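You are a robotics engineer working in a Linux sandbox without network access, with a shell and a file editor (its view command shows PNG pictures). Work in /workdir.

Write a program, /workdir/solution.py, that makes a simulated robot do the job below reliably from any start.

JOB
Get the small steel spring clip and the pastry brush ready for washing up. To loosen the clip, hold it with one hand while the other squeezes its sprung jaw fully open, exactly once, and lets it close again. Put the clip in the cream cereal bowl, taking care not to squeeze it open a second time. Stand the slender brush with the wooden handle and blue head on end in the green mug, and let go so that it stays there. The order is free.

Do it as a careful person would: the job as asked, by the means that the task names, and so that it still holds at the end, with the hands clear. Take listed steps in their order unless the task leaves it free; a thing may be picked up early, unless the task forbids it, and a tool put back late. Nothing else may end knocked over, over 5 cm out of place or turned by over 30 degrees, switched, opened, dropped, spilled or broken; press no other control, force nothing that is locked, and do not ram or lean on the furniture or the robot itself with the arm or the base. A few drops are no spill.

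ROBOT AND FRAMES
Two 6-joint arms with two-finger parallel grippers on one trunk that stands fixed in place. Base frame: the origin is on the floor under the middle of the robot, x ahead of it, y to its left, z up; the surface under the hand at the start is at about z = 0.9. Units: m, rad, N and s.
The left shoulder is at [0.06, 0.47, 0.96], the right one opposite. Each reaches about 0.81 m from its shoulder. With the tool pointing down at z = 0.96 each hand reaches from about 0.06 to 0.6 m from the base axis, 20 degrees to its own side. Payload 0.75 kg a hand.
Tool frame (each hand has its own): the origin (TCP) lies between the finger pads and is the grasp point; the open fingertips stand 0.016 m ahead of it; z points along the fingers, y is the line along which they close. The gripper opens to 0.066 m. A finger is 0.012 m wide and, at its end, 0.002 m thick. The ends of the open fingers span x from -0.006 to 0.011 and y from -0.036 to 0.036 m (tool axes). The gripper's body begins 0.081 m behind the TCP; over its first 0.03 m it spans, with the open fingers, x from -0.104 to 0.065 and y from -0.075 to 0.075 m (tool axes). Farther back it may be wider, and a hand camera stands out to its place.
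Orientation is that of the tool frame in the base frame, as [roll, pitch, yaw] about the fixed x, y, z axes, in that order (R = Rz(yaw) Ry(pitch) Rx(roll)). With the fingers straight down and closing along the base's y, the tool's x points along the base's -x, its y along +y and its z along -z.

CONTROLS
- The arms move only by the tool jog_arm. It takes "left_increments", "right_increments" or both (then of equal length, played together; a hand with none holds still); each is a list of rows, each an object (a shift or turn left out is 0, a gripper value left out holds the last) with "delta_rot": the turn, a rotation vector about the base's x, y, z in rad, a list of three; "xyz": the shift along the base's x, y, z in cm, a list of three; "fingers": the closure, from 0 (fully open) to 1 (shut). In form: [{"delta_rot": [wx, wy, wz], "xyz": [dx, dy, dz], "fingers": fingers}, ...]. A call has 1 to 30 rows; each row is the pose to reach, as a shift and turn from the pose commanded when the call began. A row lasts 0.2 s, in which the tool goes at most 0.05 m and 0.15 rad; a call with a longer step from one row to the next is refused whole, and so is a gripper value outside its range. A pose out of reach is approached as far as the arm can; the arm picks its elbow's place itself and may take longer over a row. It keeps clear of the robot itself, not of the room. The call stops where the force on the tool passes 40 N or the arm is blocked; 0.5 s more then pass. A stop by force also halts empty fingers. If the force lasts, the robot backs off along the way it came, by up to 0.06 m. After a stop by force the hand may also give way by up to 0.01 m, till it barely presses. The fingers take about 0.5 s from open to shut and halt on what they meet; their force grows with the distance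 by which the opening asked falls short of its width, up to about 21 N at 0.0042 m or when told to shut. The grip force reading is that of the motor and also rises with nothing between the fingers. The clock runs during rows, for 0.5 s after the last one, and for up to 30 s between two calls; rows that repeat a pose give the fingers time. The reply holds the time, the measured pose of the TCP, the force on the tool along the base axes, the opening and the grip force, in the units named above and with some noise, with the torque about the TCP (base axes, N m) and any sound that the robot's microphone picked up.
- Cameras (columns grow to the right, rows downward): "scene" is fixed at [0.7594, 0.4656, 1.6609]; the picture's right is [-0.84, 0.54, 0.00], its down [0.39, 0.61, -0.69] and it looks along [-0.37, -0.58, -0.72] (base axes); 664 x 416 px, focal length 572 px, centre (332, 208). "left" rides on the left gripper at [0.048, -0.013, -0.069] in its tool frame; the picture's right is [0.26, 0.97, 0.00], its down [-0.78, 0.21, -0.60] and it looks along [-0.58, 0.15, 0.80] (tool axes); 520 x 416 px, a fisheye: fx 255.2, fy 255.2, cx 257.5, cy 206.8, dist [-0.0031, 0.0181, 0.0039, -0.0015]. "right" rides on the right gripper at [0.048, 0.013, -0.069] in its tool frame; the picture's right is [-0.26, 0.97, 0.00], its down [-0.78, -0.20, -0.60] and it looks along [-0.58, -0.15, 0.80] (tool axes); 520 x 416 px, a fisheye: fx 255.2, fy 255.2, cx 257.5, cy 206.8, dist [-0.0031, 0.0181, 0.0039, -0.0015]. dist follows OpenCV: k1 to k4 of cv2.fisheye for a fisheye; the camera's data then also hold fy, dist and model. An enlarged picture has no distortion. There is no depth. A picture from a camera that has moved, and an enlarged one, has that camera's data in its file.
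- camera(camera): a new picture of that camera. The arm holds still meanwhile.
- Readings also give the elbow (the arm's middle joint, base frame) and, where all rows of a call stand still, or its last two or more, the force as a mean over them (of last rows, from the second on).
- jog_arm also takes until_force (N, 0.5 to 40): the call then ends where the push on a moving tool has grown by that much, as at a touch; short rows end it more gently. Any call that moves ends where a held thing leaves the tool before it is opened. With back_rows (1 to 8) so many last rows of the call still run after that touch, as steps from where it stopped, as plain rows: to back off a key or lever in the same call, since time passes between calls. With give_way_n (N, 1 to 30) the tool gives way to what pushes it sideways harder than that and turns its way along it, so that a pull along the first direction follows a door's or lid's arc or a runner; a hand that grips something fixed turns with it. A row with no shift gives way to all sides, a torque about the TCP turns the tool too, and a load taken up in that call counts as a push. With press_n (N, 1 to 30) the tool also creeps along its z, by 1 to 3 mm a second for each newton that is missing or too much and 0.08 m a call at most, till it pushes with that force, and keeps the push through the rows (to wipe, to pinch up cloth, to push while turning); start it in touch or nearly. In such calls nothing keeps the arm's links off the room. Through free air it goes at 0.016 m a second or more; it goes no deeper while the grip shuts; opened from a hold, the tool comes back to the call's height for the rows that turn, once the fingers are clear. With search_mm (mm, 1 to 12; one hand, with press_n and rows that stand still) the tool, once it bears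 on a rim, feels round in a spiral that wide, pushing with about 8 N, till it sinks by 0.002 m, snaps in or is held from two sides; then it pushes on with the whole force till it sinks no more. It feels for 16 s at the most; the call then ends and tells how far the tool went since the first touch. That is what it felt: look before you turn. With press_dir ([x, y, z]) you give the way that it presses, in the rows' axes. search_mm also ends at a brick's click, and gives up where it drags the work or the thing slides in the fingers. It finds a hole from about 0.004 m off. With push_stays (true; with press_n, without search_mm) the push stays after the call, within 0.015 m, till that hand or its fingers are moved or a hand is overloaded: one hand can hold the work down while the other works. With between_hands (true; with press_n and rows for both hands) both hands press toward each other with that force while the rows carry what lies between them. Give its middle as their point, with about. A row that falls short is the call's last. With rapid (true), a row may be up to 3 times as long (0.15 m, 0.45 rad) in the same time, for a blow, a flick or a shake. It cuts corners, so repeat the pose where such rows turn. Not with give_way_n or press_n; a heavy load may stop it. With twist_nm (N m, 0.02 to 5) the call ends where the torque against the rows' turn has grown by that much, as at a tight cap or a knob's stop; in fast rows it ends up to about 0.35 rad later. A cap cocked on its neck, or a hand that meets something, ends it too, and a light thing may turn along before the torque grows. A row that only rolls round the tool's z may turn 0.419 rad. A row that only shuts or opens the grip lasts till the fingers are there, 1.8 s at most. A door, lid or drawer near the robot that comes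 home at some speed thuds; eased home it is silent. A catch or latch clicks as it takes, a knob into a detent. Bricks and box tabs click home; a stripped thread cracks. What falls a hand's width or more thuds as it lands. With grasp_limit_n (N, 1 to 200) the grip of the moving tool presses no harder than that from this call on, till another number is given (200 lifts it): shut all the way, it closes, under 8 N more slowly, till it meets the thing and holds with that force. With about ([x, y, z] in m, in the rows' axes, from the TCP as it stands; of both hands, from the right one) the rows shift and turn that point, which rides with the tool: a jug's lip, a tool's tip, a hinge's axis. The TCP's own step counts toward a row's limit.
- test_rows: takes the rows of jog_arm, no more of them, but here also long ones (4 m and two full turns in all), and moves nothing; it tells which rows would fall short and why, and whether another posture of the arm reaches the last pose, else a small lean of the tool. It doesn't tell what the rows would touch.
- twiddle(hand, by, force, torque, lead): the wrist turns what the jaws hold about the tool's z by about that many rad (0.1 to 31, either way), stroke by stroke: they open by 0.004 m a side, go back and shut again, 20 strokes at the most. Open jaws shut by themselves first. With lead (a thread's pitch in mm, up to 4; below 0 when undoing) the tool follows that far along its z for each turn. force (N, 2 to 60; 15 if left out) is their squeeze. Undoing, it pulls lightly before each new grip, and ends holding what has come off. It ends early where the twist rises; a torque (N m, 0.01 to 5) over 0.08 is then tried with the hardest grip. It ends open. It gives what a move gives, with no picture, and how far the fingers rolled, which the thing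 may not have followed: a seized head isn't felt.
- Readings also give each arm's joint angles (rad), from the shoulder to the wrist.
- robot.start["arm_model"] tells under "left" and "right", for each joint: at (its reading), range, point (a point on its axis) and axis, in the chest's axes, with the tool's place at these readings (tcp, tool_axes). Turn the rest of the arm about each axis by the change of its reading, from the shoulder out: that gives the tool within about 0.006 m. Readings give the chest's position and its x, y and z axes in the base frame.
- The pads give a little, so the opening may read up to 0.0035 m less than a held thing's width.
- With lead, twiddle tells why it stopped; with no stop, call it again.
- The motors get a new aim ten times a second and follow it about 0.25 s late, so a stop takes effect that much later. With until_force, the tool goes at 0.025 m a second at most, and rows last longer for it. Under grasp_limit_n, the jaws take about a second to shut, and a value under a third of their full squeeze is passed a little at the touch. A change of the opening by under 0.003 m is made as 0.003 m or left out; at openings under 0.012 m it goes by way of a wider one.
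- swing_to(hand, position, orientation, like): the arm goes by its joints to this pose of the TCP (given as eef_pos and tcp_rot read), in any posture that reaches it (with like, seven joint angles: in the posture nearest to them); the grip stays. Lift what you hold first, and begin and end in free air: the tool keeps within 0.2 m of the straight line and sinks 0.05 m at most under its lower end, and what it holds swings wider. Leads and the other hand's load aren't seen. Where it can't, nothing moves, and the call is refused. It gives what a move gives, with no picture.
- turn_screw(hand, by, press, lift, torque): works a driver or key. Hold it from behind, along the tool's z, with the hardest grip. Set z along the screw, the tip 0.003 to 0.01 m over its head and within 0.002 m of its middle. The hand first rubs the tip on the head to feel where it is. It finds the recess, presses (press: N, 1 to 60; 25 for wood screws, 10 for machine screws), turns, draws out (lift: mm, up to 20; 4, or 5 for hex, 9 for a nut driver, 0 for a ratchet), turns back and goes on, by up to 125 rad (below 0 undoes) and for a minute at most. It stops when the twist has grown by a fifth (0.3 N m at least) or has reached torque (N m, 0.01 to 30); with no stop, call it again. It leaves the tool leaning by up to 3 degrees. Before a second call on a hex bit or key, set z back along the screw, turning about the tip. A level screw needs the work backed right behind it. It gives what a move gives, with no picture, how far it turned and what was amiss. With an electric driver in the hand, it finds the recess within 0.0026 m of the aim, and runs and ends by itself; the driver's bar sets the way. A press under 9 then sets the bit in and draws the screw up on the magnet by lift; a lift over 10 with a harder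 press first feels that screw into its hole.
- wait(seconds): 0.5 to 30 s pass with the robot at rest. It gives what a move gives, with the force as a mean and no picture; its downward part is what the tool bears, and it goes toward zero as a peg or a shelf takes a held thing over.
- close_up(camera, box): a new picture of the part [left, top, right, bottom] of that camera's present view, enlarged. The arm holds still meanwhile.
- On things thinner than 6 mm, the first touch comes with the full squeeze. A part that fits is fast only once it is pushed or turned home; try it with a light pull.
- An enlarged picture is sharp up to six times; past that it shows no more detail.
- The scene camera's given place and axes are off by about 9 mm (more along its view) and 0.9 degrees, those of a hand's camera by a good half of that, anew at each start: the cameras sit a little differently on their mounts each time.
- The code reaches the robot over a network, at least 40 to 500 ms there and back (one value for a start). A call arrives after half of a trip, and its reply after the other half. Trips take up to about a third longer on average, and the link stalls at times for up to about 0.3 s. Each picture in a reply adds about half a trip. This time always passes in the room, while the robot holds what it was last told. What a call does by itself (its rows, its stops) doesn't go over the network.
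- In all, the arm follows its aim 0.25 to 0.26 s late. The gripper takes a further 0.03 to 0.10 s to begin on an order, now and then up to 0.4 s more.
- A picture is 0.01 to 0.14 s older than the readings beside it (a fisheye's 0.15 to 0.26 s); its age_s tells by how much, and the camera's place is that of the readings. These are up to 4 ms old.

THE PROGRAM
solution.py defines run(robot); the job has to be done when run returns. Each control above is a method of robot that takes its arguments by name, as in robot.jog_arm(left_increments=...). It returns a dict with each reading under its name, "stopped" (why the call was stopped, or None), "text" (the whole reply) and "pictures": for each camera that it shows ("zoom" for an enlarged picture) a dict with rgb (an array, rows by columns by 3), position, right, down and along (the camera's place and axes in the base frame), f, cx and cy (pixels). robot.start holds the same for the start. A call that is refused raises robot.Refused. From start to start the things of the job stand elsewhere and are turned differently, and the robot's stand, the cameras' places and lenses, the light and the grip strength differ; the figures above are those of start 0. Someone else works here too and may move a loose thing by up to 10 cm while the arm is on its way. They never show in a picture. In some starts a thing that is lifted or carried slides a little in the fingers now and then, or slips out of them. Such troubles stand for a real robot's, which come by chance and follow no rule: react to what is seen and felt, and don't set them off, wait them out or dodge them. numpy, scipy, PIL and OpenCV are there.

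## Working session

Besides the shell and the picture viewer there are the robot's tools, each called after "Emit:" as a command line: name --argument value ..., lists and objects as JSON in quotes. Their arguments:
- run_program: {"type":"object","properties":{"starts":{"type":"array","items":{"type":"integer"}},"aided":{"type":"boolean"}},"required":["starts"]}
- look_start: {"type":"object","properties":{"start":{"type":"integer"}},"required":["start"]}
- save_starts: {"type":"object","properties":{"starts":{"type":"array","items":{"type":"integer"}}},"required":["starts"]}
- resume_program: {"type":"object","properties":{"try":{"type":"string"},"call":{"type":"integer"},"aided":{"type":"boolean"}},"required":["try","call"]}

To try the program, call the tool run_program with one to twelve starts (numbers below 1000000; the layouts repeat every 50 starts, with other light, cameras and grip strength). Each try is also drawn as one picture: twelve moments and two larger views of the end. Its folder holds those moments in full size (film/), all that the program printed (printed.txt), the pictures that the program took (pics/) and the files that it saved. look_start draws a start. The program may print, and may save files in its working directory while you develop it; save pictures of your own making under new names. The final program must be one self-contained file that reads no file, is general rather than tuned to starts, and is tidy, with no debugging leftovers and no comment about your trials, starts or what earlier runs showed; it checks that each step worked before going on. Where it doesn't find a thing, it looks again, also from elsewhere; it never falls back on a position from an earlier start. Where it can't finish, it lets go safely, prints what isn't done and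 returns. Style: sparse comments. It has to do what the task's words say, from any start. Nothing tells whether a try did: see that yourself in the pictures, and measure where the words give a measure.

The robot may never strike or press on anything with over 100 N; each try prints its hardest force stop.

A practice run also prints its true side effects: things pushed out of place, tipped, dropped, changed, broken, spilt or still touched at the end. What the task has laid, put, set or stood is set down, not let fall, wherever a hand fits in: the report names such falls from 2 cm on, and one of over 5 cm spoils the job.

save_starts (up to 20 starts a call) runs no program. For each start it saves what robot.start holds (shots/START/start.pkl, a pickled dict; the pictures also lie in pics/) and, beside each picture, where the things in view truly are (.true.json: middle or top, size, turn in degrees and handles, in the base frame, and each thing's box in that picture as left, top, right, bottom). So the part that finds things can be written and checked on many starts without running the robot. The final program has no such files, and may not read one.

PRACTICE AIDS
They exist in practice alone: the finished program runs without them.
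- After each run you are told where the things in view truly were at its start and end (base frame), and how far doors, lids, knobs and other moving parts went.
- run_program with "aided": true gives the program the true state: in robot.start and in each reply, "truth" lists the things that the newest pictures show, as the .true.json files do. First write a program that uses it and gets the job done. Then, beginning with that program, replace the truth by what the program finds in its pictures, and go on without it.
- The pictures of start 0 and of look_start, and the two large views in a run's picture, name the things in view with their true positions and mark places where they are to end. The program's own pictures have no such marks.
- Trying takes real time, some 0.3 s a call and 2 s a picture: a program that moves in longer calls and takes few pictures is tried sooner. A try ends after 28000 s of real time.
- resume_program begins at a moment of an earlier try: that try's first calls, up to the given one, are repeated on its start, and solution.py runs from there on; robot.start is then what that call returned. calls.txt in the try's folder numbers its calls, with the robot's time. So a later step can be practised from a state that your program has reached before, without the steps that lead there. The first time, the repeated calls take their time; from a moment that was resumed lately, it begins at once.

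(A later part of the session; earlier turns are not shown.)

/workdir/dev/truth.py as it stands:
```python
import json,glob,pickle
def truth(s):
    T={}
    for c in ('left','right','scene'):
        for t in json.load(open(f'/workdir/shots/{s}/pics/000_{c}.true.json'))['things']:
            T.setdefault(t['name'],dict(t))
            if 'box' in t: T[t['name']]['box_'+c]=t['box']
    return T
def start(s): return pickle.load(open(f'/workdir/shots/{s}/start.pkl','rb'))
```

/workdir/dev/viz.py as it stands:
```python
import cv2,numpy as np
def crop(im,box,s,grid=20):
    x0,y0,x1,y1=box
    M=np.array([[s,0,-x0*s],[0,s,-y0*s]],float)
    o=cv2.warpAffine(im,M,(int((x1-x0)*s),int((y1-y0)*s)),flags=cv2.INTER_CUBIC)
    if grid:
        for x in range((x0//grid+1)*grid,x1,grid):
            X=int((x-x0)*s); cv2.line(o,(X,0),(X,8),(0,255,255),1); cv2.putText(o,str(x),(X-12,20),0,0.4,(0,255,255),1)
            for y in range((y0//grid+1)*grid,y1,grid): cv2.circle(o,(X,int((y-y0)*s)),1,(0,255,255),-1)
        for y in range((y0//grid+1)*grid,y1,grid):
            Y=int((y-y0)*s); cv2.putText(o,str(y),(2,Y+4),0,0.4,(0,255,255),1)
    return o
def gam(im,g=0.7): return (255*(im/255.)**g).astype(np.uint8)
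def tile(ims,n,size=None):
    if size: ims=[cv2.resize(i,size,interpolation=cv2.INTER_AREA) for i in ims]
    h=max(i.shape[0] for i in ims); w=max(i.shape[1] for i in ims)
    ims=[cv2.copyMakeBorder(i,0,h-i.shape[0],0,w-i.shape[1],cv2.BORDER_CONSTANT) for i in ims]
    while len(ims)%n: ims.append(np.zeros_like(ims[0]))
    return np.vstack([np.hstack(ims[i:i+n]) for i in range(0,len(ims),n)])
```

```bash
cd /workdir/dev; cat src/f_solid.py src/g_room.py
```

```text
# ------------------------------------------- seeing the bowl, the mug and the brush
# A vessel's frame stands under its middle. The brush's lies at the bristles' end, x pointing out, y across.

CREAM, GREEN, BLUE, WOOD = range(4)
BOWL = np.array([[33, 0], [33, 5], [46, 12], [57, 23], [66, 36], [72, 51], [75, 66.5]]) / 1000  # radius, height
MUG = np.array([[34, 0], [37.5, 3], [38.1, 8], [39.2, 94]]) / 1000
BRUSH = np.array([[-197, 8.8, 3.7], [-160, 8.2, 3.7], [-120, 8.3, 3.7], [-90, 9.8, 3.7], [-61, 12.9, 3.7],
                  [-60, 17.3, 5.5], [0, 17.8, 4.5]]) / 1000  # place, half width, half thickness


def silhouette(profile, eye, count):
    """Evenly spread points of a convex vessel's outline, and their outward normals."""
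    cloud = np.concatenate([ring(r, z, np.arange(72) * np.pi / 36) for r, z in profile])
    along = unit(cloud.mean(0) - eye)
    across = unit(np.cross(along, [1.0, 0.01, 0.0]))
    flat = (cloud - eye) @ np.c_[across, np.cross(along, across)] / ((cloud - eye) @ along)[:, None]
    hull = cv2.convexHull(np.float32(1000 * flat), returnPoints=False)[:, 0]
    hull = np.r_[hull, hull[0]]
    run = np.r_[0, np.cumsum(np.linalg.norm(np.diff(flat[hull], axis=0), axis=1))]
    at = np.arange(count) * run[-1] / count
    points = np.stack([np.interp(at, run, c) for c in cloud[hull].T], 1)
    out = unit(np.cross(np.roll(points, 1, 0) - np.roll(points, -1, 0), points - eye))
    return points, out * np.sign(np.sum(out * (points - cloud.mean(0))))


def bowl_outline(eye):
    return silhouette(BOWL, eye, 72) + (np.full(72, CREAM),)


def mug_outline(eye):
    points, out = silhouette(MUG, eye, 64)
    side = points[:, 2] < MUG[-1, 1] - 0.003
    lip = ring(0.0375, 0.095, heading(eye) + np.linspace(-1.25, 1.25, 22))
    inward = unit(np.cross(np.cross(UP, lip), lip - eye))
    return np.r_[points[side], lip], np.r_[out[side], inward], np.full(side.sum() + len(lip), GREEN)


def brush_outline(eye):
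    x = np.tile(np.r_[np.arange(-0.196, -0.064, 0.006), np.arange(-0.054, 0, 0.007)], 2)
    axis = x[:, None] * [1.0, 0, 0]
    out = unit(np.cross([1.0, 0, 0], eye - axis)) * np.repeat([1, -1], len(x) // 2)[:, None]
    half = np.stack([0 * x] + [np.interp(x, BRUSH[:, 0], BRUSH[:, k]) for k in (1, 2)], 1)
    points = axis + np.tanh(6 * out) * (half - 0.003).clip(0) + 0.003 * out
    face = 0.004 * np.sign(eye[2])
    ends = [[-0.001, y, 0] for y in (-0.012, -0.004, 0.004, 0.012)] + [[-0.0595, y, face] for y in (-0.008, 0, 0.008)]
    cap = ring(1.0, 0.0, np.pi + np.linspace(-0.8, 0.8, 5) * abs(unit(eye)[2]))
    points = np.r_[points, ends, [-0.1975, 0, 0] + 0.0085 * cap]
    out = np.r_[out, [[1.0, 0, 0]] * 4, [[-1.0, 0, 0]] * 3, cap]
    return points, out, np.where(points[:, 0] > -0.061, BLUE, WOOD)


class Solid:
    """A thing known by its outline, inside which a tint is stronger than outside."""

    def __init__(self, outline, tint, anchor, radii, bounds, sure):
        self.outline, self.tint, self.anchor, self.radii = outline, tint, np.array(anchor), radii
        self.bounds, self.sure = bounds, sure

    def headings(self, view, place):
        """The orientations worth trying: for the brush, those that have wood behind the head."""
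        if self.tint != BLUE:
            return [np.eye(3)]
        angles = np.radians(np.arange(0, 360, 3))
        along = place - np.linspace(0.04, 0.15, 12)[:, None, None] * ring(1, 0, angles)
        wood = sample(view.tints(), view.project(along), cv2.BORDER_REPLICATE)[..., WOOD].mean(0)
        return [rz(a) for a in angles[np.argsort(ndimage.uniform_filter1d(wood, 13, mode="wrap") - wood)[:10]]]

    def edges(self, view, T, reach):
        points, out, tints = self.outline(apply(inv(T), view.camera[:3, 3]))
        points, out = apply(T, points), out @ T[:3, :3].T
        uv, n = view.project(points), normals(view, points, unit(np.cross(out, points - view.camera[:3, 3])))
        s = np.arange(-int(2 * reach) - 4, int(2 * reach) + 5) / 2
        values = sample(view.tints(), uv[:, None] + n[:, None] * s[None, :, None], cv2.BORDER_REPLICATE)
        values = values[np.arange(len(uv)), :, tints]
        step = sum(values[:, 4 - k:len(s) - 4 - k] - values[:, 4 + k:len(s) - 4 + k] for k in (2, 3, 4)) / 3
        return points, n, s[4:-4], step * view.sees(points)[:, None], tints

    def fit(self, view, T, tilt=0.03):
        """The pose pulled onto the picture, and the share of the outline that agrees."""
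        T = settle(view, T, lambda T, reach: self.edges(view, T, reach)[:4], self.bounds.mean(0),
                   (0.008, 0.005, 0.003, 0.002, 0.0015), leeway(tilt, 0.15, 0.03))
        points, _, s, step, tints = self.edges(view, T, 5)
        close = np.abs(s[np.argmax(step, 1)]) <= 1.3 + 0.0004 * view.scale(points)
        agree, seen = np.tanh(2 * step.max(1).clip(0)) * close, view.sees(points)
        shares = [agree[tints == k].sum() / np.sum(0.3 + 0.7 * seen[tints == k])
                  for k in np.unique(tints) if seen[tints == k].mean() > 0.2] or [0.0]
        return T, 0.7 * min(shares) + 0.3 * max(shares)

    def search(self, view, turns, place, shift, deep, tilt=0.03):
        """The best match among these orientations with the anchor near a place."""
        places, best = lattice(view, place, shift, 0.005, [-deep, 0, deep]), (-9, None)
        for R in turns:
            points, out, tints = self.outline((view.camera[:3, 3] - place) @ R + self.anchor)
            uv = [view.project(places[:, None] + (points + d * out - self.anchor) @ R.T) for d in (-0.004, 0.005)]
            step = np.subtract(*[sample(view.tints(), u)[:, np.arange(len(tints)), tints] for u in uv])
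            scores = (np.tanh(step) * sample(view.free, uv[0]) * sample(view.free, uv[1])).mean(1)
            if scores.max() > best[0]:
                best = scores.max(), through(R, self.anchor, places[np.argmax(scores)])
        return self.fit(view, best[1], tilt)

    def find(self, view):
        """The thing at rest on the counter, anywhere in the picture: pose, score."""
        grid = GRID + self.anchor[2] * UP
        uv = view.project(grid)
        seen, tint = sample(view.free, uv), sample(view.tints(), uv)[..., self.tint] / (1 if self.tint == CREAM else 3)
        spots = 0
        for way in ring(1 / CELL, 0, np.arange(24) * np.pi / 12)[:, :2]:
            inner, outer = (np.rint(r * way).astype(int) for r in self.radii)
            spots += (np.tanh(np.roll(tint, inner, (0, 1)) - np.roll(tint, outer, (0, 1)))
                      * np.roll(seen, inner, (0, 1)) * np.roll(seen, outer, (0, 1)) / 24)
        spots = cv2.GaussianBlur(spots, (0, 0), 1.0)
        peaks = np.argwhere((spots == ndimage.maximum_filter(spots, 9)) & (spots > 0.15))
        found = [self.search(view, self.headings(view, grid[at]), grid[at], 0.4 * self.radii[1], 0.025)
                 for at in sorted(map(tuple, peaks), key=lambda at: -spots[at])[:14 if self.tint == CREAM else 4]]
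        return best_of((T, score) for T, score in found if abs(T[2, 3] - TABLE) < 0.07 and self.shown(view, T) > 0.55)

    def shown(self, view, T):
        return view.sees(apply(T, self.outline(apply(inv(T), view.camera[:3, 3]))[0])).mean()

    def locate(self, view, expected):
        """The thing where it is expected, else wherever it is beyond doubt: pose (or None), score."""
        found = []
        if expected is not None and self.shown(view, expected) > 0.3:
            turns = [rz(a) @ expected[:3, :3] for a in ((-0.1, -0.05, 0, 0.05, 0.1) if self.tint == BLUE else [0])]
            found = [self.fit(view, expected), self.search(view, turns, apply(expected, self.anchor), 0.025, 0.015)]
            found = [f for f in found if f[1] > 0.5]
        if best_of(found)[1] < self.sure:
            found += [f for f in [self.find(view)] if f[1] > self.sure]
        return best_of(found)


SOLIDS = {
    "bowl": Solid(bowl_outline, CREAM, [0, 0, 0.062], (0.064, 0.088), ring(0.075, 0.06, np.arange(8) * np.pi / 4), 0.72),
    "mug": Solid(mug_outline, GREEN, [0, 0, 0.025], (0.015, 0.075), box([-0.03, -0.03, 0], [0.03, 0.03, 0.095]), 0.62),
    "brush": Solid(brush_outline, BLUE, [-0.03, 0, 0], (0.01, 0.04), box([-0.206, -0.015, 0], [0, 0.015, 0]), 0.55)}


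# ---------------------------------------------------------------- the room

def trace(corners):
    return np.concatenate([np.linspace(a, b, int(np.hypot(*np.subtract(b, a)) / 3) + 2)
                           for a, b in zip(corners, corners[1:])]) / 1000


# The middle of each vessel's wall, as radius and height; the mug's handle may be on any side.
WALLS = {"bowl": trace([(0, 6), (33, 6.5), (45, 13.5), (55.5, 24.3), (64, 37), (70, 51.6), (73, 66)]),
         "mug": trace([(0, 93), (37, 93), (42, 83), (64, 83), (76, 68), (72, 42), (37, 15), (37, 0)])}
BODIES = {"clip": np.array([[*p, 0.001 + 0.15 * max(0, p[2] - 0.015)] for p in [*clip_wire(0.012)[0], *CLIP_CORNERS]]),
          "brush": np.array([[x, 0, 0, 0.007] for x in np.arange(-0.2, -0.06, 0.01)]
                            + [[x, y, 0, 0.006] for x in np.arange(-0.055, 0, 0.01) for y in (-0.012, 0.012)])}
GRIPS = {"clip": HOOK, "brush": np.array([-0.145, 0.0, 0.0])}
CLUTTER = TABLE + 0.115  # above the crockery


def at_rest(name, T):
    """A seen pose, set level on the counter."""
    if name in WALLS:
        return pose(p=[*apply(T, SOLIDS[name].bounds.mean(0))[:2], TABLE])
    if name == "brush":
        R, height = np.eye(3), 0.005
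    else:
        R = max(RESTS, key=lambda rest: rest[2] @ T[2, :3])
        height = HOOK[2] if R is RESTS[0] else 0.0065
    return through(rz(heading(T[:3, 0])) @ R, GRIPS[name], np.r_[apply(T, GRIPS[name])[:2], TABLE + height])


def headroom(spheres):
    """How far parts stay above the crockery, which is taller toward the wall, and ahead of the robot's mast."""
    above = spheres[:, 2] - CLUTTER - 0.5 * (spheres[:, 0] - 0.62).clip(0)
    return np.min(np.minimum(above, np.hypot(spheres[:, 0], spheres[:, 1]) - 0.1) - spheres[:, 3])


def apart(a, b):
    return np.min(cdist(a[:, :3], b[:, :3]) - a[:, 3:] - b[:, 3])


class Room:
    """Where the things of the job were last seen, and where the counter was seen to be bare."""

    def __init__(self):
        self.things = {}
        self.bare = np.zeros(GRID.shape[:2], bool)
        self.space = self.unknown = np.zeros(GRID.shape[:2])

    def chart(self, view):
        uv = view.project(GRID)
        seen = (sample(view.free, uv) > 0.99) & (view.scale(GRID) > 450)
        near = seen & (np.abs(GRID[..., 0] - 0.4) < 0.12) & (np.abs(GRID[..., 1]) < 0.35)
        if near.sum() < 500:
            return
        tints = sample(view.tints(), uv)
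        edges = sample(cv2.dilate(np.linalg.norm(view.slopes(), axis=2), np.ones((3, 3))), uv)
        plain = seen & (edges < 1.0) & (np.abs(tints - np.median(tints[near], 0)) < [3.0, 0.9, 0.7, 1.1]).all(2)
        labels, count = ndimage.label(ndimage.binary_opening(plain, iterations=2))
        sizes = np.bincount(labels[near], minlength=count + 1)
        self.bare |= (labels > 0) & (sizes[labels] > 250)
        self.refresh()

    def refresh(self):
        self.space = CELL * ndimage.distance_transform_edt(ndimage.binary_closing(self.bare))
        low = self.bare | ((np.cumsum(self.bare, 0) == 0) & (GRID[..., 0] < 0.35))
        for name in set(BODIES) & set(self.things):
            spots = apply(self.things[name], BODIES[name][::3, :3])
            low |= cdist(GRID.reshape(-1, 3)[:, :2], spots[:, :2]).min(1).reshape(low.shape) < 0.035
        self.unknown = ndimage.uniform_filter(ndimage.binary_dilation(
            ndimage.binary_opening(~low, iterations=4), iterations=4).astype(float), 5)

    @staticmethod
    def read(chart, points):
        cells = np.rint((np.asarray(points)[..., :2] - GRID[0, 0, :2]) / CELL).astype(int)
        return chart[tuple(np.clip(cells, 0, np.array(chart.shape) - 1).T)]

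    def clearance(self, spheres, ignore=()):
        """The least distance from parts to the known things."""
        least = 1.0
        for name, T in self.things.items():
            if name in ignore:
                continue
            if name in WALLS:
                d = spheres[:, :3] - T[:3, 3]
                distance = cdist(np.c_[np.hypot(d[:, 0], d[:, 1]), d[:, 2]], WALLS[name]).min(1)
                least = min(least, np.min(distance - spheres[:, 3]) - 0.0025)
            else:
                least = min(least, apart(spheres, placed(T, BODIES[name])))
        return least

    def risk(self, spheres):
        """How deep the bulky parts dip to where unknown things may stand."""
        bulky = spheres[spheres[:, 3] > 0.012]
        return np.max((CLUTTER - bulky[:, 2] + bulky[:, 3]).clip(0) * self.read(self.unknown, bulky))
```

```bash
cd /workdir/dev; cat src/h_plan.py; cat harness.py lib.py
```

```text
# ---------------------------------------------------------------- planning

GAPE = {"clip": 0.030, "brush": 0.040}  # the fingers' opening around each thing
CLIP_MIDDLE = np.array([0.016, 0.0, 0.012])
MUG_FLOOR, OVER_MUG = 0.008, 0.125


def short(value, wanted):
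    return max(0.0, wanted - value)


def strain(q):
    """How awkward a posture is."""
    return 0.1 * abs(q[3]) + short(q[4], 0.6) + short(q[2], 0.8) + short(2.8, abs(q[5])) + short(2.0, q[4])


def bearing(arm, place):
    return heading(place - arm.kin.shoulder)


def hover(arm, T, load=None, spare=0.6):
    """A pose above the crockery with a straight way down to T, or None."""
    parts = placed(T, hand_spheres(0.04) if load is None else np.r_[hand_spheres(0.04), load])
    rise = max(0.02, 0.006 - headroom(parts))
    for slant in (0.0, 0.25, 0.5, 0.75):
        above = shifted(T, rise * (UP - slant * rz(bearing(arm, T[:3, 3]))[:, 0]))
        if arm.kin.inverse(above, spare) is not None and arm.line(T, above, spare, 0.05):
            return above
    return None


def route(arm, goal):
    """Joint waypoints that keep above the crockery and clear of the other arm, or None."""
    other = arm.other.spheres(arm.other.q)

    def margins(q):
        parts = arm.spheres(q)
        return np.array([headroom(parts), apart(parts, other), 0.8 - parts[:, 0].max(),
                         parts[-1, 0] - 0.3 if arm.load else 1.0])

    def clear(a, b):
        steps = RANDOM.permutation(np.linspace(a, b, int(np.abs(b - a).max() / 0.08) + 3)[1:])
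        return all(arm.kin.allows(q, -0.3) and np.all(margins(q) > needed) for q in steps)

    needed = np.min([[0.025, 0.06, 0.0, 0.02], margins(arm.q), margins(goal)], 0) - [0.004, 0.005, 0.01, 0.02]
    if clear(arm.q, goal):
        return [goal]
    for spread in np.linspace(0.05, 1.0, 400):
        shares = np.sort(np.array([[0.25], [0.75]]) + spread * RANDOM.normal(0, 0.4, (2, 6)), 0).clip(0, 1)
        noise = RANDOM.normal([0, -0.3, 0, 0, 0, 0], [0.3, 0.3, 0.4, 0.2, 0.4, 0.1], (2, 6))
        path = [arm.q, *(arm.q + shares * (goal - arm.q) + spread * noise), goal]
        if all(clear(a, b) for a, b in zip(path, path[1:])):
            return path[1:]
    return None


def plan_view(arm, points, distance, dip, swing=0.0):
    """A pose whose camera has these points in view, looking down by about dip and across the arm by about swing."""
    target, other = points.mean(0), arm.other.spheres(arm.other.q)
    sight = arm.mount[:3, :3] @ [0, -0.33, 0.94]
    aim = rot(np.arccos(sight[2]) * unit(np.cross(sight, UP)))

    def tool(x):
        F = rz(bearing(arm, target) + x[0]) @ ry(np.pi / 2 + x[1]) @ rz(x[2])
        return through(F @ aim, arm.mount[:3, 3], target - x[3] * F[:, 2])

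    def cost(x):
        T = tool(x)
        q = arm.kin.inverse(T)
        if q is None:
            return np.inf
        parts = arm.spheres(q)
        if headroom(parts) < 0.005 or apart(parts, other) < 0.06:
            return np.inf
        hidden = 1 - sample(arm.lens.free, arm.lens.project(points, T @ arm.mount)).mean()
        return (3 * hidden + 0.5 * abs(x[0] - swing) + abs(x[1] - dip) + 5 * abs(x[3] - distance)
                + 0.5 * strain(q) + 0.1 * np.abs(q - arm.q).max())

    x, _ = cheapest(cost, [-1.3, max(0.15, dip - 0.7), -3, 0.8 * distance], [1.3, dip + 0.4, 3, 1.8 * distance], 500)
    return None if x is None else tool(x)


def grasp_pose(name, lying, pitch, roll, yaw, flipped=False):
    """The fingertips at the counter around a thing's grip, pitched to point toward its jaw or head."""
    grip = apply(lying, GRIPS[name])
    away = heading(lying[:3, 0]) + (np.pi if name == "brush" else 0)
    R = rz(away + yaw) @ rx(roll) @ ry(np.pi + pitch) @ rz(np.pi * flipped)
    depth = (grip[2] - TABLE - 0.005 * abs(R[2, 0]) - 0.008 * abs(R[2, 1])) / -R[2, 2]
    return through(R, TIP - [0, 0, depth + (0.002 if name == "brush" else 0)], grip)


def grasp_cost(room, arm, name, T):
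    q = arm.kin.inverse(T, 1.3)
    above = None if q is None else hover(arm, T)
    if above is None:
        return np.inf
    parts = arm.spheres(q, GAPE[name])
    bulky = parts[parts[:, 3] > 0.012]
    clearance = min(room.clearance(parts + np.r_[s * (above - T)[:3, 3], 0], [name]) for s in (0, 0.25, 0.5))
    if clearance < 0.001 or np.min(bulky[:, 2] - bulky[:, 3]) < TABLE + 0.022:
        return np.inf
    return 0.5 * strain(q) + 60 * short(clearance, 0.018) + 15 * room.risk(parts)


def plan_clip_grasp(room, arm, lying, for_squeeze, draws=150):
    """The tool's pose on the hook, or None, and its cost. For the squeeze the hand must lean away from the lever."""
    def cost(x):
        return grasp_cost(room, arm, "clip", grasp_pose("clip", lying, *x)) + np.abs(x - [0.4, 0, 0]) @ [1, 2, 2.5]

    x, least = cheapest(cost, [0.12 if for_squeeze else -0.55, -0.25, -0.2], [0.62, 0.25, 0.2], draws, draws // 2)
    return (None if x is None else grasp_pose("clip", lying, *x)), least


def plan_drop(room, arm, grip):
    """The pose that holds the clip as low in the bowl as the hand allows, or None, and its cost."""
    bowl, load = room.things["bowl"][:3, 3], placed(grip, BODIES["clip"])
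    least = [np.inf]

    def tool(x):
        R = rz(bearing(arm, bowl)) @ rx(x[0]) @ ry(np.pi - x[1]) @ rz(x[2])
        return through(R, apply(grip, CLIP_MIDDLE), bowl + x[3:])

    def cost(x):
        T = tool(x)
        q = arm.kin.inverse(T)
        if q is None:
            return np.inf
        parts, clip = arm.spheres(q, 0.026), placed(T, load)
        value = (100 * x[5] + 20 * np.hypot(x[3], x[4]) + 0.4 * strain(q) + 8 * room.risk(parts)
                 + 300 * short(0.062, np.linalg.norm(clip[:, :2] - bowl[:2], axis=1).max())
                 + 600 * short(room.clearance(clip, ["clip"]), 0.002) + 600 * short(room.clearance(parts, ["clip"]), 0.007))
        if value < least[0]:
            above = hover(arm, T, load, 0.4)
            if above is None or min(room.clearance(np.r_[parts, clip] + np.r_[s * (above - T)[:3, 3], 0], ["clip"])
                                    - 0.001 - 0.01 * s for s in (0, 0.15, 0.3, 0.5)) < 0:
                return np.inf
            least[0] = value
        return value

    found = []
    for _ in range(3):
        least[0] = np.inf
        found.append(cheapest(cost, [-0.7, -0.4, -3.1, -0.035, -0.035, 0.014], [0.7, 1.35, 3.1, 0.035, 0.035, 0.062],
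                              500, 500))
    x, value = min(found, key=lambda f: f[1])
    return (None if x is None else tool(x)), value


def pinch(share, side, slack=0.0):
    """The squeezing hand in the clip's frame, one pad on the lever's tip and one under the stem, and its opening."""
    slope = np.radians(8.5 + 24 * (1 - share))
    across, along = np.array([-np.sin(slope), 0, np.cos(slope)]), np.array([np.cos(slope), 0, np.sin(slope)])
    stem, tip = np.array([0.036, -0.001, 0.0093]), ry(share * JAW_TRAVEL) @ (CLIP_LEVER[3] - COIL) + COIL
    width = (tip - stem) @ across + WIRE
    y, z = side * across, np.cos(0.26) * np.array([0, side, 0]) + np.sin(0.26) * along
    middle = stem - 0.0087 * along + (width / 2 + slack) * across
    return through(np.c_[np.cross(y, z), y, z], TIP - [0, 0, 0.014], middle), width


def pinch_room(grip, side):
    """The distance that the squeezing hand keeps from the holding one."""
    holding = placed(inv(grip), hand_spheres(0.012))
    return min(apart(holding, placed(T, hand_spheres(round(width + extra, 3))))
               for (T, width), extra in ((pinch(0, side), 0.014), (pinch(0.5, side), 0), (pinch(1, side), 0)))


def plan_meeting(room, holder):
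    """Where to hold the clip for the other hand, and the side that hand comes from; or None."""
    squeezer, found = holder.other, []

    def clip(x):
        R = rz(bearing(holder, x[3:]) + x[0]) @ ry(np.pi - x[1]) @ rz(x[2])
        return pose(R @ holder.grip[:3, :3], x[3:])

    for side in (1, -1):
        if pinch_room(holder.grip, side) < 0.002:
            continue
        pinches = [pinch(0, side)[0] @ pose(p=[0, 0, -0.08]), pinch(0, side)[0], pinch(1, side)[0]]

        def cost(x):
            C = clip(x)
            held = holder.kin.inverse(C @ inv(holder.grip))
            qs = [None] if held is None else [squeezer.kin.inverse(C @ T, 3) for T in pinches]
            if any(q is None for q in qs) or np.ptp(qs, axis=0).max() > 1.0:
                return np.inf
            if min(headroom(holder.spheres(held)), *[headroom(squeezer.spheres(q, 0.06)) - 0.01 for q in qs]) < 0:
                return np.inf
            return (0.5 * strain(held) + max(map(strain, qs)) + 2 * short(2.5, np.abs(qs)[:, 5].max()) + 4 * x[5]
                    + 8 * short(room.read(room.space, x[3:]), 0.1) + 0.05 * np.abs(held - holder.q).max())

        x, value = cheapest(cost, [-1.5, -0.5, -3.1, 0.3, -0.2, 1.02], [1.5, 1.5, 3.1, 0.45, 0.2, 1.2], 1500, 300)
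        if x is not None:
            found.append((value, clip(x), side))
    return min(found, key=lambda f: f[0])[1:] if found else None


def plan_lay(room, arm, takers=(), for_squeeze=False):
    """A pose that lays the load on bare counter, if asked where one of these arms can take it well; or None."""
    name, body = arm.load, BODIES[arm.load]
    rests = RESTS if name == "clip" else [np.eye(3), rx(np.pi)]
    rest = min(rests, key=lambda R: R[2] @ arm.grip[2, :3])

    def lying(x):
        T = at_rest(name, through(rz(x[2]) @ rest, body[:, :3].mean(0), np.r_[x[:2], TABLE]))
        return T if name == "clip" else T @ pose(rest)

    def cost(x):
        T = lying(x)
        value = (40 * short(room.read(room.space, placed(T, body)).min(), 0.05)
                 + 60 * short(room.clearance(placed(T, body), [name]), 0.05) + grasp_cost(room, arm, name, T @ inv(arm.grip)))
        if takers and value < np.inf:
            value += min(grasp_cost(room, taker, name, grasp_pose(name, T, 0.4, 0, 0)) for taker in takers)
        return value

    x, _ = cheapest(cost, [0.28, -0.4, -np.pi], [0.5, 0.4, np.pi], 900, 200)
    return None if x is None else lying(x) @ inv(arm.grip)


def stand_pose(room, arm, grip, swing, lean, height):
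    """The tool's pose with the brush's end on the mug's axis and its handle leaning away from the hand."""
    mug = room.things["mug"][:3, 3]
    down = grip[:3, 0]
    ahead = unit(UP - down[2] * down)
    R = rz(bearing(arm, mug) + swing) @ ry(lean) @ np.array([ahead, np.cross(-down, ahead), -down])
    return through(R, grip[:3, 3], mug + height * UP)


def stand_cost(room, arm, grip, swing, lean):
    low = stand_pose(room, arm, grip, swing, lean, MUG_FLOOR)
    high, back = shifted(low, (OVER_MUG - MUG_FLOOR) * UP), low @ pose(p=[0, 0, -0.07])
    qs = [arm.kin.inverse(T, 1.6) for T in (low, high, back)]
    if any(q is None for q in qs) or np.ptp(qs, axis=0).max() > 1.2:
        return np.inf
    parts = arm.spheres(qs[0], 0.045)
    clearance = room.clearance(parts, ["brush"])
    if clearance < 0.004 or np.min(parts[:, 2] - parts[:, 3]) < TABLE + 0.02:
        return np.inf
    return max(map(strain, qs)) + 60 * short(clearance, 0.025) + 25 * room.risk(parts) + 0.1 * abs(swing) - lean


def plan_stand(room, arm, grip):
    """The swing and lean with which to stand the brush in the mug, or None."""
    return cheapest(lambda x: stand_cost(room, arm, grip, *x), [-1.4, 0.08], [1.4, 0.24], 150, 60)[0]


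def plan_brush_grasp(room, arm, to_stand=True):
    """The tool's pose on the handle, or None, and the cost of that grasp and of standing the brush with it."""
    lying = room.things["brush"]

    def tool(x):
        return grasp_pose("brush", lying, *x[:3], flipped=x[3] > 0)

    def cost(x):
        value = grasp_cost(room, arm, "brush", tool(x)) + np.abs(x[:3] - [0.4, 0, 0]) @ [0.7, 3, 4]
        return value + (stand_cost(room, arm, inv(tool(x)) @ lying, x[4], 0.2) if to_stand and value < np.inf else 0)

    x, least = cheapest(cost, [-0.5, -0.2, -0.1, -1, -1.4], [0.6, 0.2, 0.1, 1, 1.4], 700, 250)
    return (None if x is None else tool(x)), least

# ===== development harness
import pickle as _pk, time as _tm, traceback as _tb
_LOG=[]; _NOTES=[]; _T=[0.0]
def note(*a):
    with np.printoptions(precision=3,suppress=True,linewidth=200): print('[%d %.0fs]'%(len(_LOG),_T[0]),*[round(float(x),4) if isinstance(x,(float,np.floating)) else x for x in a])
def shot(tag,view,lines=(),text=''):
    im=(255*(view.rgb[:,:,::-1]/255.)**0.7).astype(np.uint8).copy()
    e=cv2.morphologyEx((view.free>0.5).astype(np.uint8),cv2.MORPH_GRADIENT,np.ones((2,2)))>0; im[e]=(160,90,0)
    for L in lines: cv2.polylines(im,[np.clip(view.project(np.array(L))*16,-1e6,1e6).astype(np.int32)],False,(0,0,255),1,cv2.LINE_AA,4)
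    cv2.putText(im,'%d %s %s'%(len(_LOG),tag,text),(4,20),0,0.65,(0,255,255),2); _NOTES.append(0)
    cv2.imwrite('dbg_%03d_%03d_%s.jpg'%(len(_NOTES),len(_LOG),tag),im)
def clipshot(tag,view,T,score,opened=0.0):
    shot(tag,view,[] if T is None else [apply(T,CLIP_BODY),apply(T,(CLIP_LEVER-COIL)@ry(opened).T+COIL)],'%.2f'%score)
def TRUE(name):
    for n,k,r in _LOG[::-1]+[(0,0,_START[0])]:
        for t in r.get('truth') or []:
            if t['name']==name: return t
_START=[None]
class _Proxy:
    def __init__(s,r): s._r=r; s.start=r.start; s.Refused=r.Refused; _START[0]=r.start
    def __getattr__(s,n):
        def f(**k):
            r=getattr(s._r,n)(**k); _T[0]=r.get('time',_T[0])
            _LOG.append((n,k,{a:({c:{x:(y if x!='rgb' else cv2.imencode('.png',y)[1]) for x,y in p.items()} for c,p in b.items()} if a=='pictures' else b) for a,b in r.items()}))
            if r.get('stopped'): note('STOPPED',r['stopped'])
            for a in r:
                if 'sound' in a or 'heard' in a: note('SOUND',a,r[a])
            return r
        return f
_run=run
def run(robot):
    t0=_tm.process_time()
    try: _run(_Proxy(robot))
    except Exception: _tb.print_exc(file=__import__('sys').stdout)
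    _pk.dump((robot.start,_LOG),open('log.pkl','wb')); note('cpu',_tm.process_time()-t0)
_print=print; _out=[]
def print(*a,**k):
    open('notes.txt','a').write(' '.join(map(str,a))+'\n')
    if not str(a[0]).startswith('['): _print(*a)
import glob,pickle,sys,time
for _f in sorted(glob.glob('/workdir/dev/src/*.py')): exec(compile(open(_f).read(),_f,'exec'))
from viz import crop,gam,tile
from truth import truth,start
np.set_printoptions(precision=2,suppress=True,linewidth=170)
def load(run):
    st,log=pickle.load(open(glob.glob(f'/workdir/runs/{run}/log.pkl')[-1],'rb')); return st,log
def pic(r):
    p=dict(list(r['pictures'].values())[0]); p['rgb']=cv2.imdecode(p['rgb'],-1); return p
def joints(run,h):
    st,log=load(run); K=Kinematics(st['arm_model'][h],np.array(st['chest position'])); Q=lambda r:np.array(r[h+'_joint angles'])[[0,1,3,4,5,6]]
    cmd=K.forward(Q(st)); out=[]
    for i,(n,k,r) in enumerate(log):
        if h+'_increments' in k:
            x=k[h+'_increments'][-1]; cmd=pose(rot(x['delta_rot'])@cmd[:3,:3],cmd[:3,3]+np.array(x['xyz'])/100)
            if r['stopped']: cmd=K.forward(Q(r))
            out.append((i+1,r['time'],len(k[h+'_increments']),K.inverse(cmd,-0.3),Q(r),r))
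    return out
def views(run):
    vs,tr=pickle.load(open(f'/workdir/runs/{run}/views.pkl','rb')); out=[]
    for tag,d in vs:
        v=View.__new__(View); v.__dict__.update(d); v._slopes=None; v._tints=None; out.append((tag,v))
    return out,tr
def draw(v,lines,pts=(),col=(0,0,255),im=None):
    im=gam(v.rgb[:,:,::-1]).copy() if im is None else im
    for L in lines: cv2.polylines(im,[np.clip(v.project(np.array(L))*16,-1e6,1e6).astype(np.int32)],False,col,1,cv2.LINE_AA,4)
    if len(pts):
        for p in np.clip(v.project(np.array(pts)),-1e4,1e4): cv2.circle(im,(int(p[0]*16),int(p[1]*16)),14,col,-1,cv2.LINE_AA,4)
    return im
def clipdraw(v,T,txt='',opened=0):
    im=draw(v,[] if T is None else [apply(T,CLIP_BODY),apply(T,(CLIP_LEVER-COIL)@ry(opened).T+COIL),apply(T,COIL+COIL_TURNS[:30])]); cv2.putText(im,txt,(5,25),0,0.8,(0,255,255),2); return im
```

```bash
cd /workdir/dev; cat exp3.py; cat evs.py evall.py truth.py show.py viz.py; ls; cat ../shots/0/pics/000_scene.true.json | head -60
```

```text
def run(robot):
    L,R=Arm(robot,'left'),Arm(robot,'right')
    D=ry(np.pi)
    def swing(a,T,sp=1.0): a.follow([a.kin.inverse(T,0)],sp)
    swing(R,pose(D,[0.3,-0.3,1.15])); note(L.calibrate(),R.calibrate())
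    j=TRUE('clip jaw'); v=unit(j['axis']); C=pose(np.c_[np.cross(v,UP),v,UP],[*j['pivot'][:2],0.9])
    t=np.radians(20); Rg=ry(t)@D
    G=pose(Rg,HOOK-Rg@(TIP-[0,0,0.0055]))
    for k,back in enumerate((0.07,0.03,0.012)):
        T=C@G@pose(p=[0,0,-back])
        if k==0: swing(L,shifted(T,[0,0,0.05]))
        ok=L.go(T,within=0.0015); note('go',ok,1e3*(L.tool[:3,3]-T[:3,3]))
        if k==1: L.set_width(0.03)
        vw=L.look(apply(C,CLIP_CORNERS),0.02 if k==0 else 0.008)
        C2,s=find_clip(vw,apply(C,COIL),0.04,(-0.008,0,0.008)) if k==0 else track_clip(vw,C)
        clipshot('pick',vw,C2,s); note(s,1e3*(apply(C2,HOOK)-apply(C,HOOK)),np.degrees(rotvec(C2[:3,:3]@C[:3,:3].T)),gap(vw.tool,L.tool)); C=C2
    T=C@G; ok=L.go(T,0.2,within=0.001); note('go',ok,1e3*(L.tool[:3,3]-T[:3,3]),L.force)
    L.set_width(0.0); note('grip',L.width)
    L.go(shifted(T,[0,0,0.1]))
    def inhand(tag,H):
        vw=L.look(apply(L.tool@H,CLIP_CORNERS),0.01); C2,s=track_clip(vw,vw.tool@H,0.015,0.4,vw.tool[:3,1]); clipshot(tag,vw,C2,s)
        H2=inv(vw.tool)@C2; note(tag,s,L.width,1e3*apply(H2,HOOK),np.degrees(rotvec(H2[:3,:3]@H[:3,:3].T)),TRUE('clip jaw')['now']); return H2
    H=inhand('held',inv(G))
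    # squeeze poses in the clip's frame
    def pinch(f,side,flip,extra=0.0):
        phi=np.radians(8.5+24*(1-f)); n=np.array([-np.sin(phi),0,np.cos(phi)]); e=np.array([np.cos(phi),0,np.sin(phi)])
        contact=np.array([0.036,-0.001,0.0093]); tip=(CLIP_LEVER[3]-COIL)@ry(f*JAW_TRAVEL).T+COIL
        w=(tip-contact)@n+WIRE
        z=np.cos(0.26)*np.array([0,side,0])+np.sin(0.26)*e; y=flip*n; Rs=np.c_[np.cross(y,z),y,z]
        return pose(Rs,contact-0.0087*e+n*(w/2+extra)-Rs@(TIP-[0,0,0.014])),w
    best=None
    rg=np.random.default_rng(0)
    for Rw in Rotation.random(1500,random_state=1).as_matrix():
        Cw=pose(Rw,[0.36,0.03,1.1]); qh=L.kin.inverse(Cw@inv(H),2)
        if qh is None or (Cw@inv(H))[2,2]>-0.2: continue
        for side in (1,-1):
            for flip in (1,-1):
                S=[Cw@pinch(f,side,flip)[0] for f in (0,1)]
                qs=[R.kin.inverse(x,2) for x in S+[S[0]@pose(p=[0,0,-0.08])]]
                if any(q is None for q in qs) or S[0][2,2]>-0.2 or np.ptp(qs,axis=0).max()>1: continue
                if pinch(0,side,flip)[0][0,0]>0: continue
                c=abs(qh[3])+abs(qs[0][3])+0.3*abs(qh[5]-L.q[5])+0.3*abs(qs[0][5])+abs(qh[4]-1.1)+abs(qs[0][4]-1.1)
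                if best is None or c<best[0]: best=(c,Cw,side,flip,qh,qs)
    c,Cw,side,flip,qh,qs=best; note(side,flip,qh,qs[0])
    L.follow([qh]); L.go(Cw@inv(H),within=0.002); H=inhand('held',H); C=L.tool@H
    S0,w0=pinch(0,side,flip,0.002)
    swing(R,C@S0@pose(p=[0,0,-0.07]))
    for k,back in enumerate((0.06,0.03,0.0)):
        if k==1: R.set_width(w0+0.014)
        T=C@S0@pose(p=[0,0,-back]); ok=R.go(T,0.3,within=0.001); note('go',ok,1e3*(R.tool[:3,3]-T[:3,3]))
        vw=R.look(apply(C,CLIP_CORNERS),0.025 if k==0 else 0.01); hide_fingers(vw,C@inv(H),L.width)
        C2,s=track_clip(vw,C,0.024 if k==0 else 0.008,0.2,C[:3,1]); clipshot('sq',vw,C2,s)
        note(s,1e3*(apply(C2,COIL)-apply(C,COIL)),np.degrees(rotvec(C2[:3,:3]@C[:3,:3].T))); C=C2
    def scene(tag):
        sv=View(robot.start['pictures']['scene']); shot(tag,View(robot.close_up(camera='scene',box=frame(sv,apply(C,CLIP_CORNERS),0.03))['pictures']['zoom']))
    scene('scene')
    for f in (0,0.15,0.3,0.45,0.6,0.75,0.9,1.0,1.01,0.75,0.5,0.25,0):
        S,w=pinch(min(f,1),side,flip)
        R.follow([R.kin.inverse(C@S,0)],0.3,widths=[w-0.003 if f<=1 else 0.0],rest=3)
        vw=R.look(apply(C,CLIP_CORNERS),0.01); clipshot('f%.2f'%f,vw,C,0,f*JAW_TRAVEL); L.pause()
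        note(f,w,R.width,_LOG[-1][2]['right_grip_force'],L.width,TRUE('clip jaw')['now'],1e3*(R.tool[:3,3]-(C@S)[:3,3]))
        if f==1.01: scene('scene'); inhand('held',H)
    R.follow([R.kin.inverse(C@S0,0)],0.3,widths=[w0+0.014],rest=3)
    R.go(C@S0@pose(p=[0,0,-0.07]),0.3)
    inhand('held',H)
from lib import *
def tposes(tr):
    o={}
    if tr.get('used cereal bowl'): o['bowl']=pose(p=[*tr['used cereal bowl']['centre'][:2],0.9])
    if tr.get('used mug'): m=tr['used mug']; c=np.array(m['centre'])-0.018*rz(np.radians(m['yaw']))[:,0]; o['mug']=pose(p=[c[0],c[1],0.9])
    if tr.get('oil brush'): b=tr['oil brush']; R=rz(np.radians(b['yaw'])); o['brush']=pose(R,b['centre']+0.103*R[:,0])
    return o
def show(v,name,T,sc,txt=''):
    im=draw(v,[],[] if T is None else apply(T,SOLIDS[name].outline(apply(inv(T),v.camera[:3,3]))[0])); cv2.putText(im,'%s %.2f %s'%(name,sc,txt),(5,25),0,0.8,(0,255,255),2); return im
if __name__=='__main__':
    name=sys.argv[1]; ims=[]
    for s in (1,3,10,14,21):
        V,tr=views(f'008_start{s}'); P=tposes(tr)
        for tag,v in V:
            if name in tag or tag=='wide':
                t0=time.time(); T,sc=SOLIDS[name].find(v); c=SOLIDS[name].bounds.mean(0)
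                print(s,tag,'%.2f'%sc,None if T is None else (1e3*(apply(T,c)-apply(P[name],c)),np.degrees(rotvec(T[:3,:3]@P[name][:3,:3].T))),'%.1fs'%(time.time()-t0))
                ims.append(show(v,name,T,sc,str(s)))
    cv2.imwrite('v.png',tile([cv2.resize(i[:,max(0,i.shape[1]//2-260):][:,:520],None,fx=0.62,fy=0.62,interpolation=cv2.INTER_AREA) for i in ims],6))
from evs import *
import os
def sviews(s):
    st=start(s); out={'scene':View(st['pictures']['scene'])}
    M=pickle.load(open('mounts.pkl','rb')) if os.path.exists('mounts.pkl') else {}
    for h in SIDE:
        v=View(st['pictures'][h])
        if (s,h) not in M: M[s,h]=fit_mount(v,h,0.0659); pickle.dump(M,open('mounts.pkl','wb'))
        v.tool=v.camera@inv(MOUNT[h]); v.camera=v.tool@M[s,h][0]; hide_fingers(v,v.tool,0.0659); out[h]=v
    return out
if __name__=='__main__':
    res=[]; ims=[]
    for s in range(50):
        P=tposes(truth(s))
        for c,v in sviews(s).items():
            for name in sys.argv[1:]:
                so=SOLIDS[name]; T,sc=so.find(v); m=so.bounds.mean(0)
                if name not in P: continue
                vis=v.sees(apply(P[name],so.outline(apply(inv(P[name]),v.camera[:3,3]))[0])).mean()
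                ok=T is not None and np.linalg.norm(apply(T,m)-apply(P[name],m))<0.08
                res.append((name,c,ok,sc,vis,0 if T is None else v.scale(apply(T,m)),s))
                if (not ok and sc>0.55) or (vis>0.95 and (not ok or sc<0.65)): ims.append(show(v,name,T,sc,'%d %s %d'%(s,ok,res[-1][5])))
    for name in sys.argv[1:]:
        for cs in (('scene',),('left','right')):
            r=[x for x in res if x[0]==name and x[1] in cs]
            print(name,cs,'vis',sum(x[4]>0.95 for x in r),'found',sum(x[4]>0.95 and x[2] and x[3]>0.65 for x in r),'any',sum(x[2] and x[3]>0.65 for x in r),'false',sorted([(round(x[3],2),int(x[5])) for x in r if not x[2]])[-6:])
    print(len(ims)); cv2.imwrite('v.png',tile([cv2.resize(i,None,fx=0.6,fy=0.6,interpolation=cv2.INTER_AREA) for i in ims[:35]],5))
import json,glob,pickle
def truth(s):
    T={}
    for c in ('left','right','scene'):
        for t in json.load(open(f'/workdir/shots/{s}/pics/000_{c}.true.json'))['things']:
            T.setdefault(t['name'],dict(t))
            if 'box' in t: T[t['name']]['box_'+c]=t['box']
    return T
def start(s): return pickle.load(open(f'/workdir/shots/{s}/start.pkl','rb'))
import sys,glob,re,cv2
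from viz import tile
# show.py runglob regex ncols size
fs=[f for f in sorted(glob.glob(f'/workdir/runs/{sys.argv[1]}/dbg_*.jpg')) if re.search(sys.argv[2],f.split('/')[-1])]
n=int(sys.argv[3]) if len(sys.argv)>3 else 5; S=int(sys.argv[4]) if len(sys.argv)>4 else 380
ims=[]
for f in fs:
    im=cv2.imread(f); s=S/max(im.shape[:2]); im=cv2.resize(im,None,fx=s,fy=s,interpolation=cv2.INTER_AREA)
    cv2.putText(im,f.split('/')[-2].split('start')[1],(4,im.shape[0]-6),0,0.5,(0,255,0),1); ims.append(im)
print(len(fs)); cv2.imwrite('/workdir/dev/v.png',tile(ims,n))
import cv2,numpy as np
def crop(im,box,s,grid=20):
    x0,y0,x1,y1=box
    M=np.array([[s,0,-x0*s],[0,s,-y0*s]],float)
    o=cv2.warpAffine(im,M,(int((x1-x0)*s),int((y1-y0)*s)),flags=cv2.INTER_CUBIC)
    if grid:
        for x in range((x0//grid+1)*grid,x1,grid):
            X=int((x-x0)*s); cv2.line(o,(X,0),(X,8),(0,255,255),1); cv2.putText(o,str(x),(X-12,20),0,0.4,(0,255,255),1)
            for y in range((y0//grid+1)*grid,y1,grid): cv2.circle(o,(X,int((y-y0)*s)),1,(0,255,255),-1)
        for y in range((y0//grid+1)*grid,y1,grid):
            Y=int((y-y0)*s); cv2.putText(o,str(y),(2,Y+4),0,0.4,(0,255,255),1)
    return o
def gam(im,g=0.7): return (255*(im/255.)**g).astype(np.uint8)
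def tile(ims,n,size=None):
    if size: ims=[cv2.resize(i,size,interpolation=cv2.INTER_AREA) for i in ims]
    h=max(i.shape[0] for i in ims); w=max(i.shape[1] for i in ims)
    ims=[cv2.copyMakeBorder(i,0,h-i.shape[0],0,w-i.shape[1],cv2.BORDER_CONSTANT) for i in ims]
    while len(ims)%n: ims.append(np.zeros_like(ims[0]))
    return np.vstack([np.hstack(ims[i:i+n]) for i in range(0,len(ims),n)])
V.pkl
ba0.py
ba1.py
err1.pkl
err1.py
err2.py
err3.py
evall.py
evs.py
exp1.py
exp2.py
exp3.py
exp4.py
fing.py
harness.py
lib.py
m0.png
m1.png
mounts.pkl
show.py
src
t.py
truth.py
v.png
viz.py
wirefit.py
{"time_s": 0.0, "things": [{"name": "wire hanging clip", "centre": [0.418, 0.168, 0.906], "size": [0.016, 0.032, 0.085], "yaw": -23.0, "tilt": 68, "foot_top_z": [0.876, 0.936], "box": [399, 319, 421, 367]}, {"name": "clip jaw", "centre": [0.409, 0.145, 0.925], "handles": [[0.413, 0.155, 0.938]], "moves": "turns", "axis": [-0.92, 0.38, 0.0], "pivot": [0.408, 0.148, 0.909], "now": -20.0, "shut_open": [-20.0, 24.0], "box": [399, 318, 413, 325]}, {"name": "used cereal bowl", "centre": [0.643, 0.074, 0.934], "size": [0.15, 0.148, 0.068], "yaw": -23.0, "tilt": 0, "foot_top_z": [0.9, 0.968], "box": [191, 301, 299, 400]}, {"name": "oil brush", "centre": [0.305, -0.085, 0.906], "size": [0.206, 0.036, 0.011], "yaw": 126.0, "tilt": 0, "foot_top_z": [0.9, 0.911], "handles": [[0.328, -0.116, 0.905]], "box": [319, 194, 429, 234]}, {"name": "used mug", "centre": [0.534, -0.099, 0.947], "size": [0.116, 0.078, 0.095], "yaw": 4.0, "tilt": 0, "foot_top_z": [0.9, 0.995], "handles": [[0.587, -0.095, 0.955]], "box": [226, 201, 291, 272]}, {"name": "used teaspoon", "centre": [0.56, 0.26, 0.907], "size": [0.14, 0.029, 0.014], "yaw": -10.0, "tilt": 0, "foot_top_z": [0.9, 0.914], "handles": [[0.541, 0.263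, 0.907]]}, {"name": "burnt milk pan", "centre": [0.565, -0.35, 0.949], "size": [0.288, 0.145, 0.098], "yaw": -82.0, "tilt": 0, "foot_top_z": [0.9, 0.998], "handles": [[0.58, -0.434, 0.976]], "box": [134, 107, 240, 228]}, {"name": "cutlery unit drawer", "centre": [0.498, 0.17, 0.777], "handles": [[0.212, 0.17, 0.796]], "moves": "slides", "axis": [-1.0, 0.0, 0.0], "now": 0.0, "shut_open": [0.0, 0.565]}]}
```

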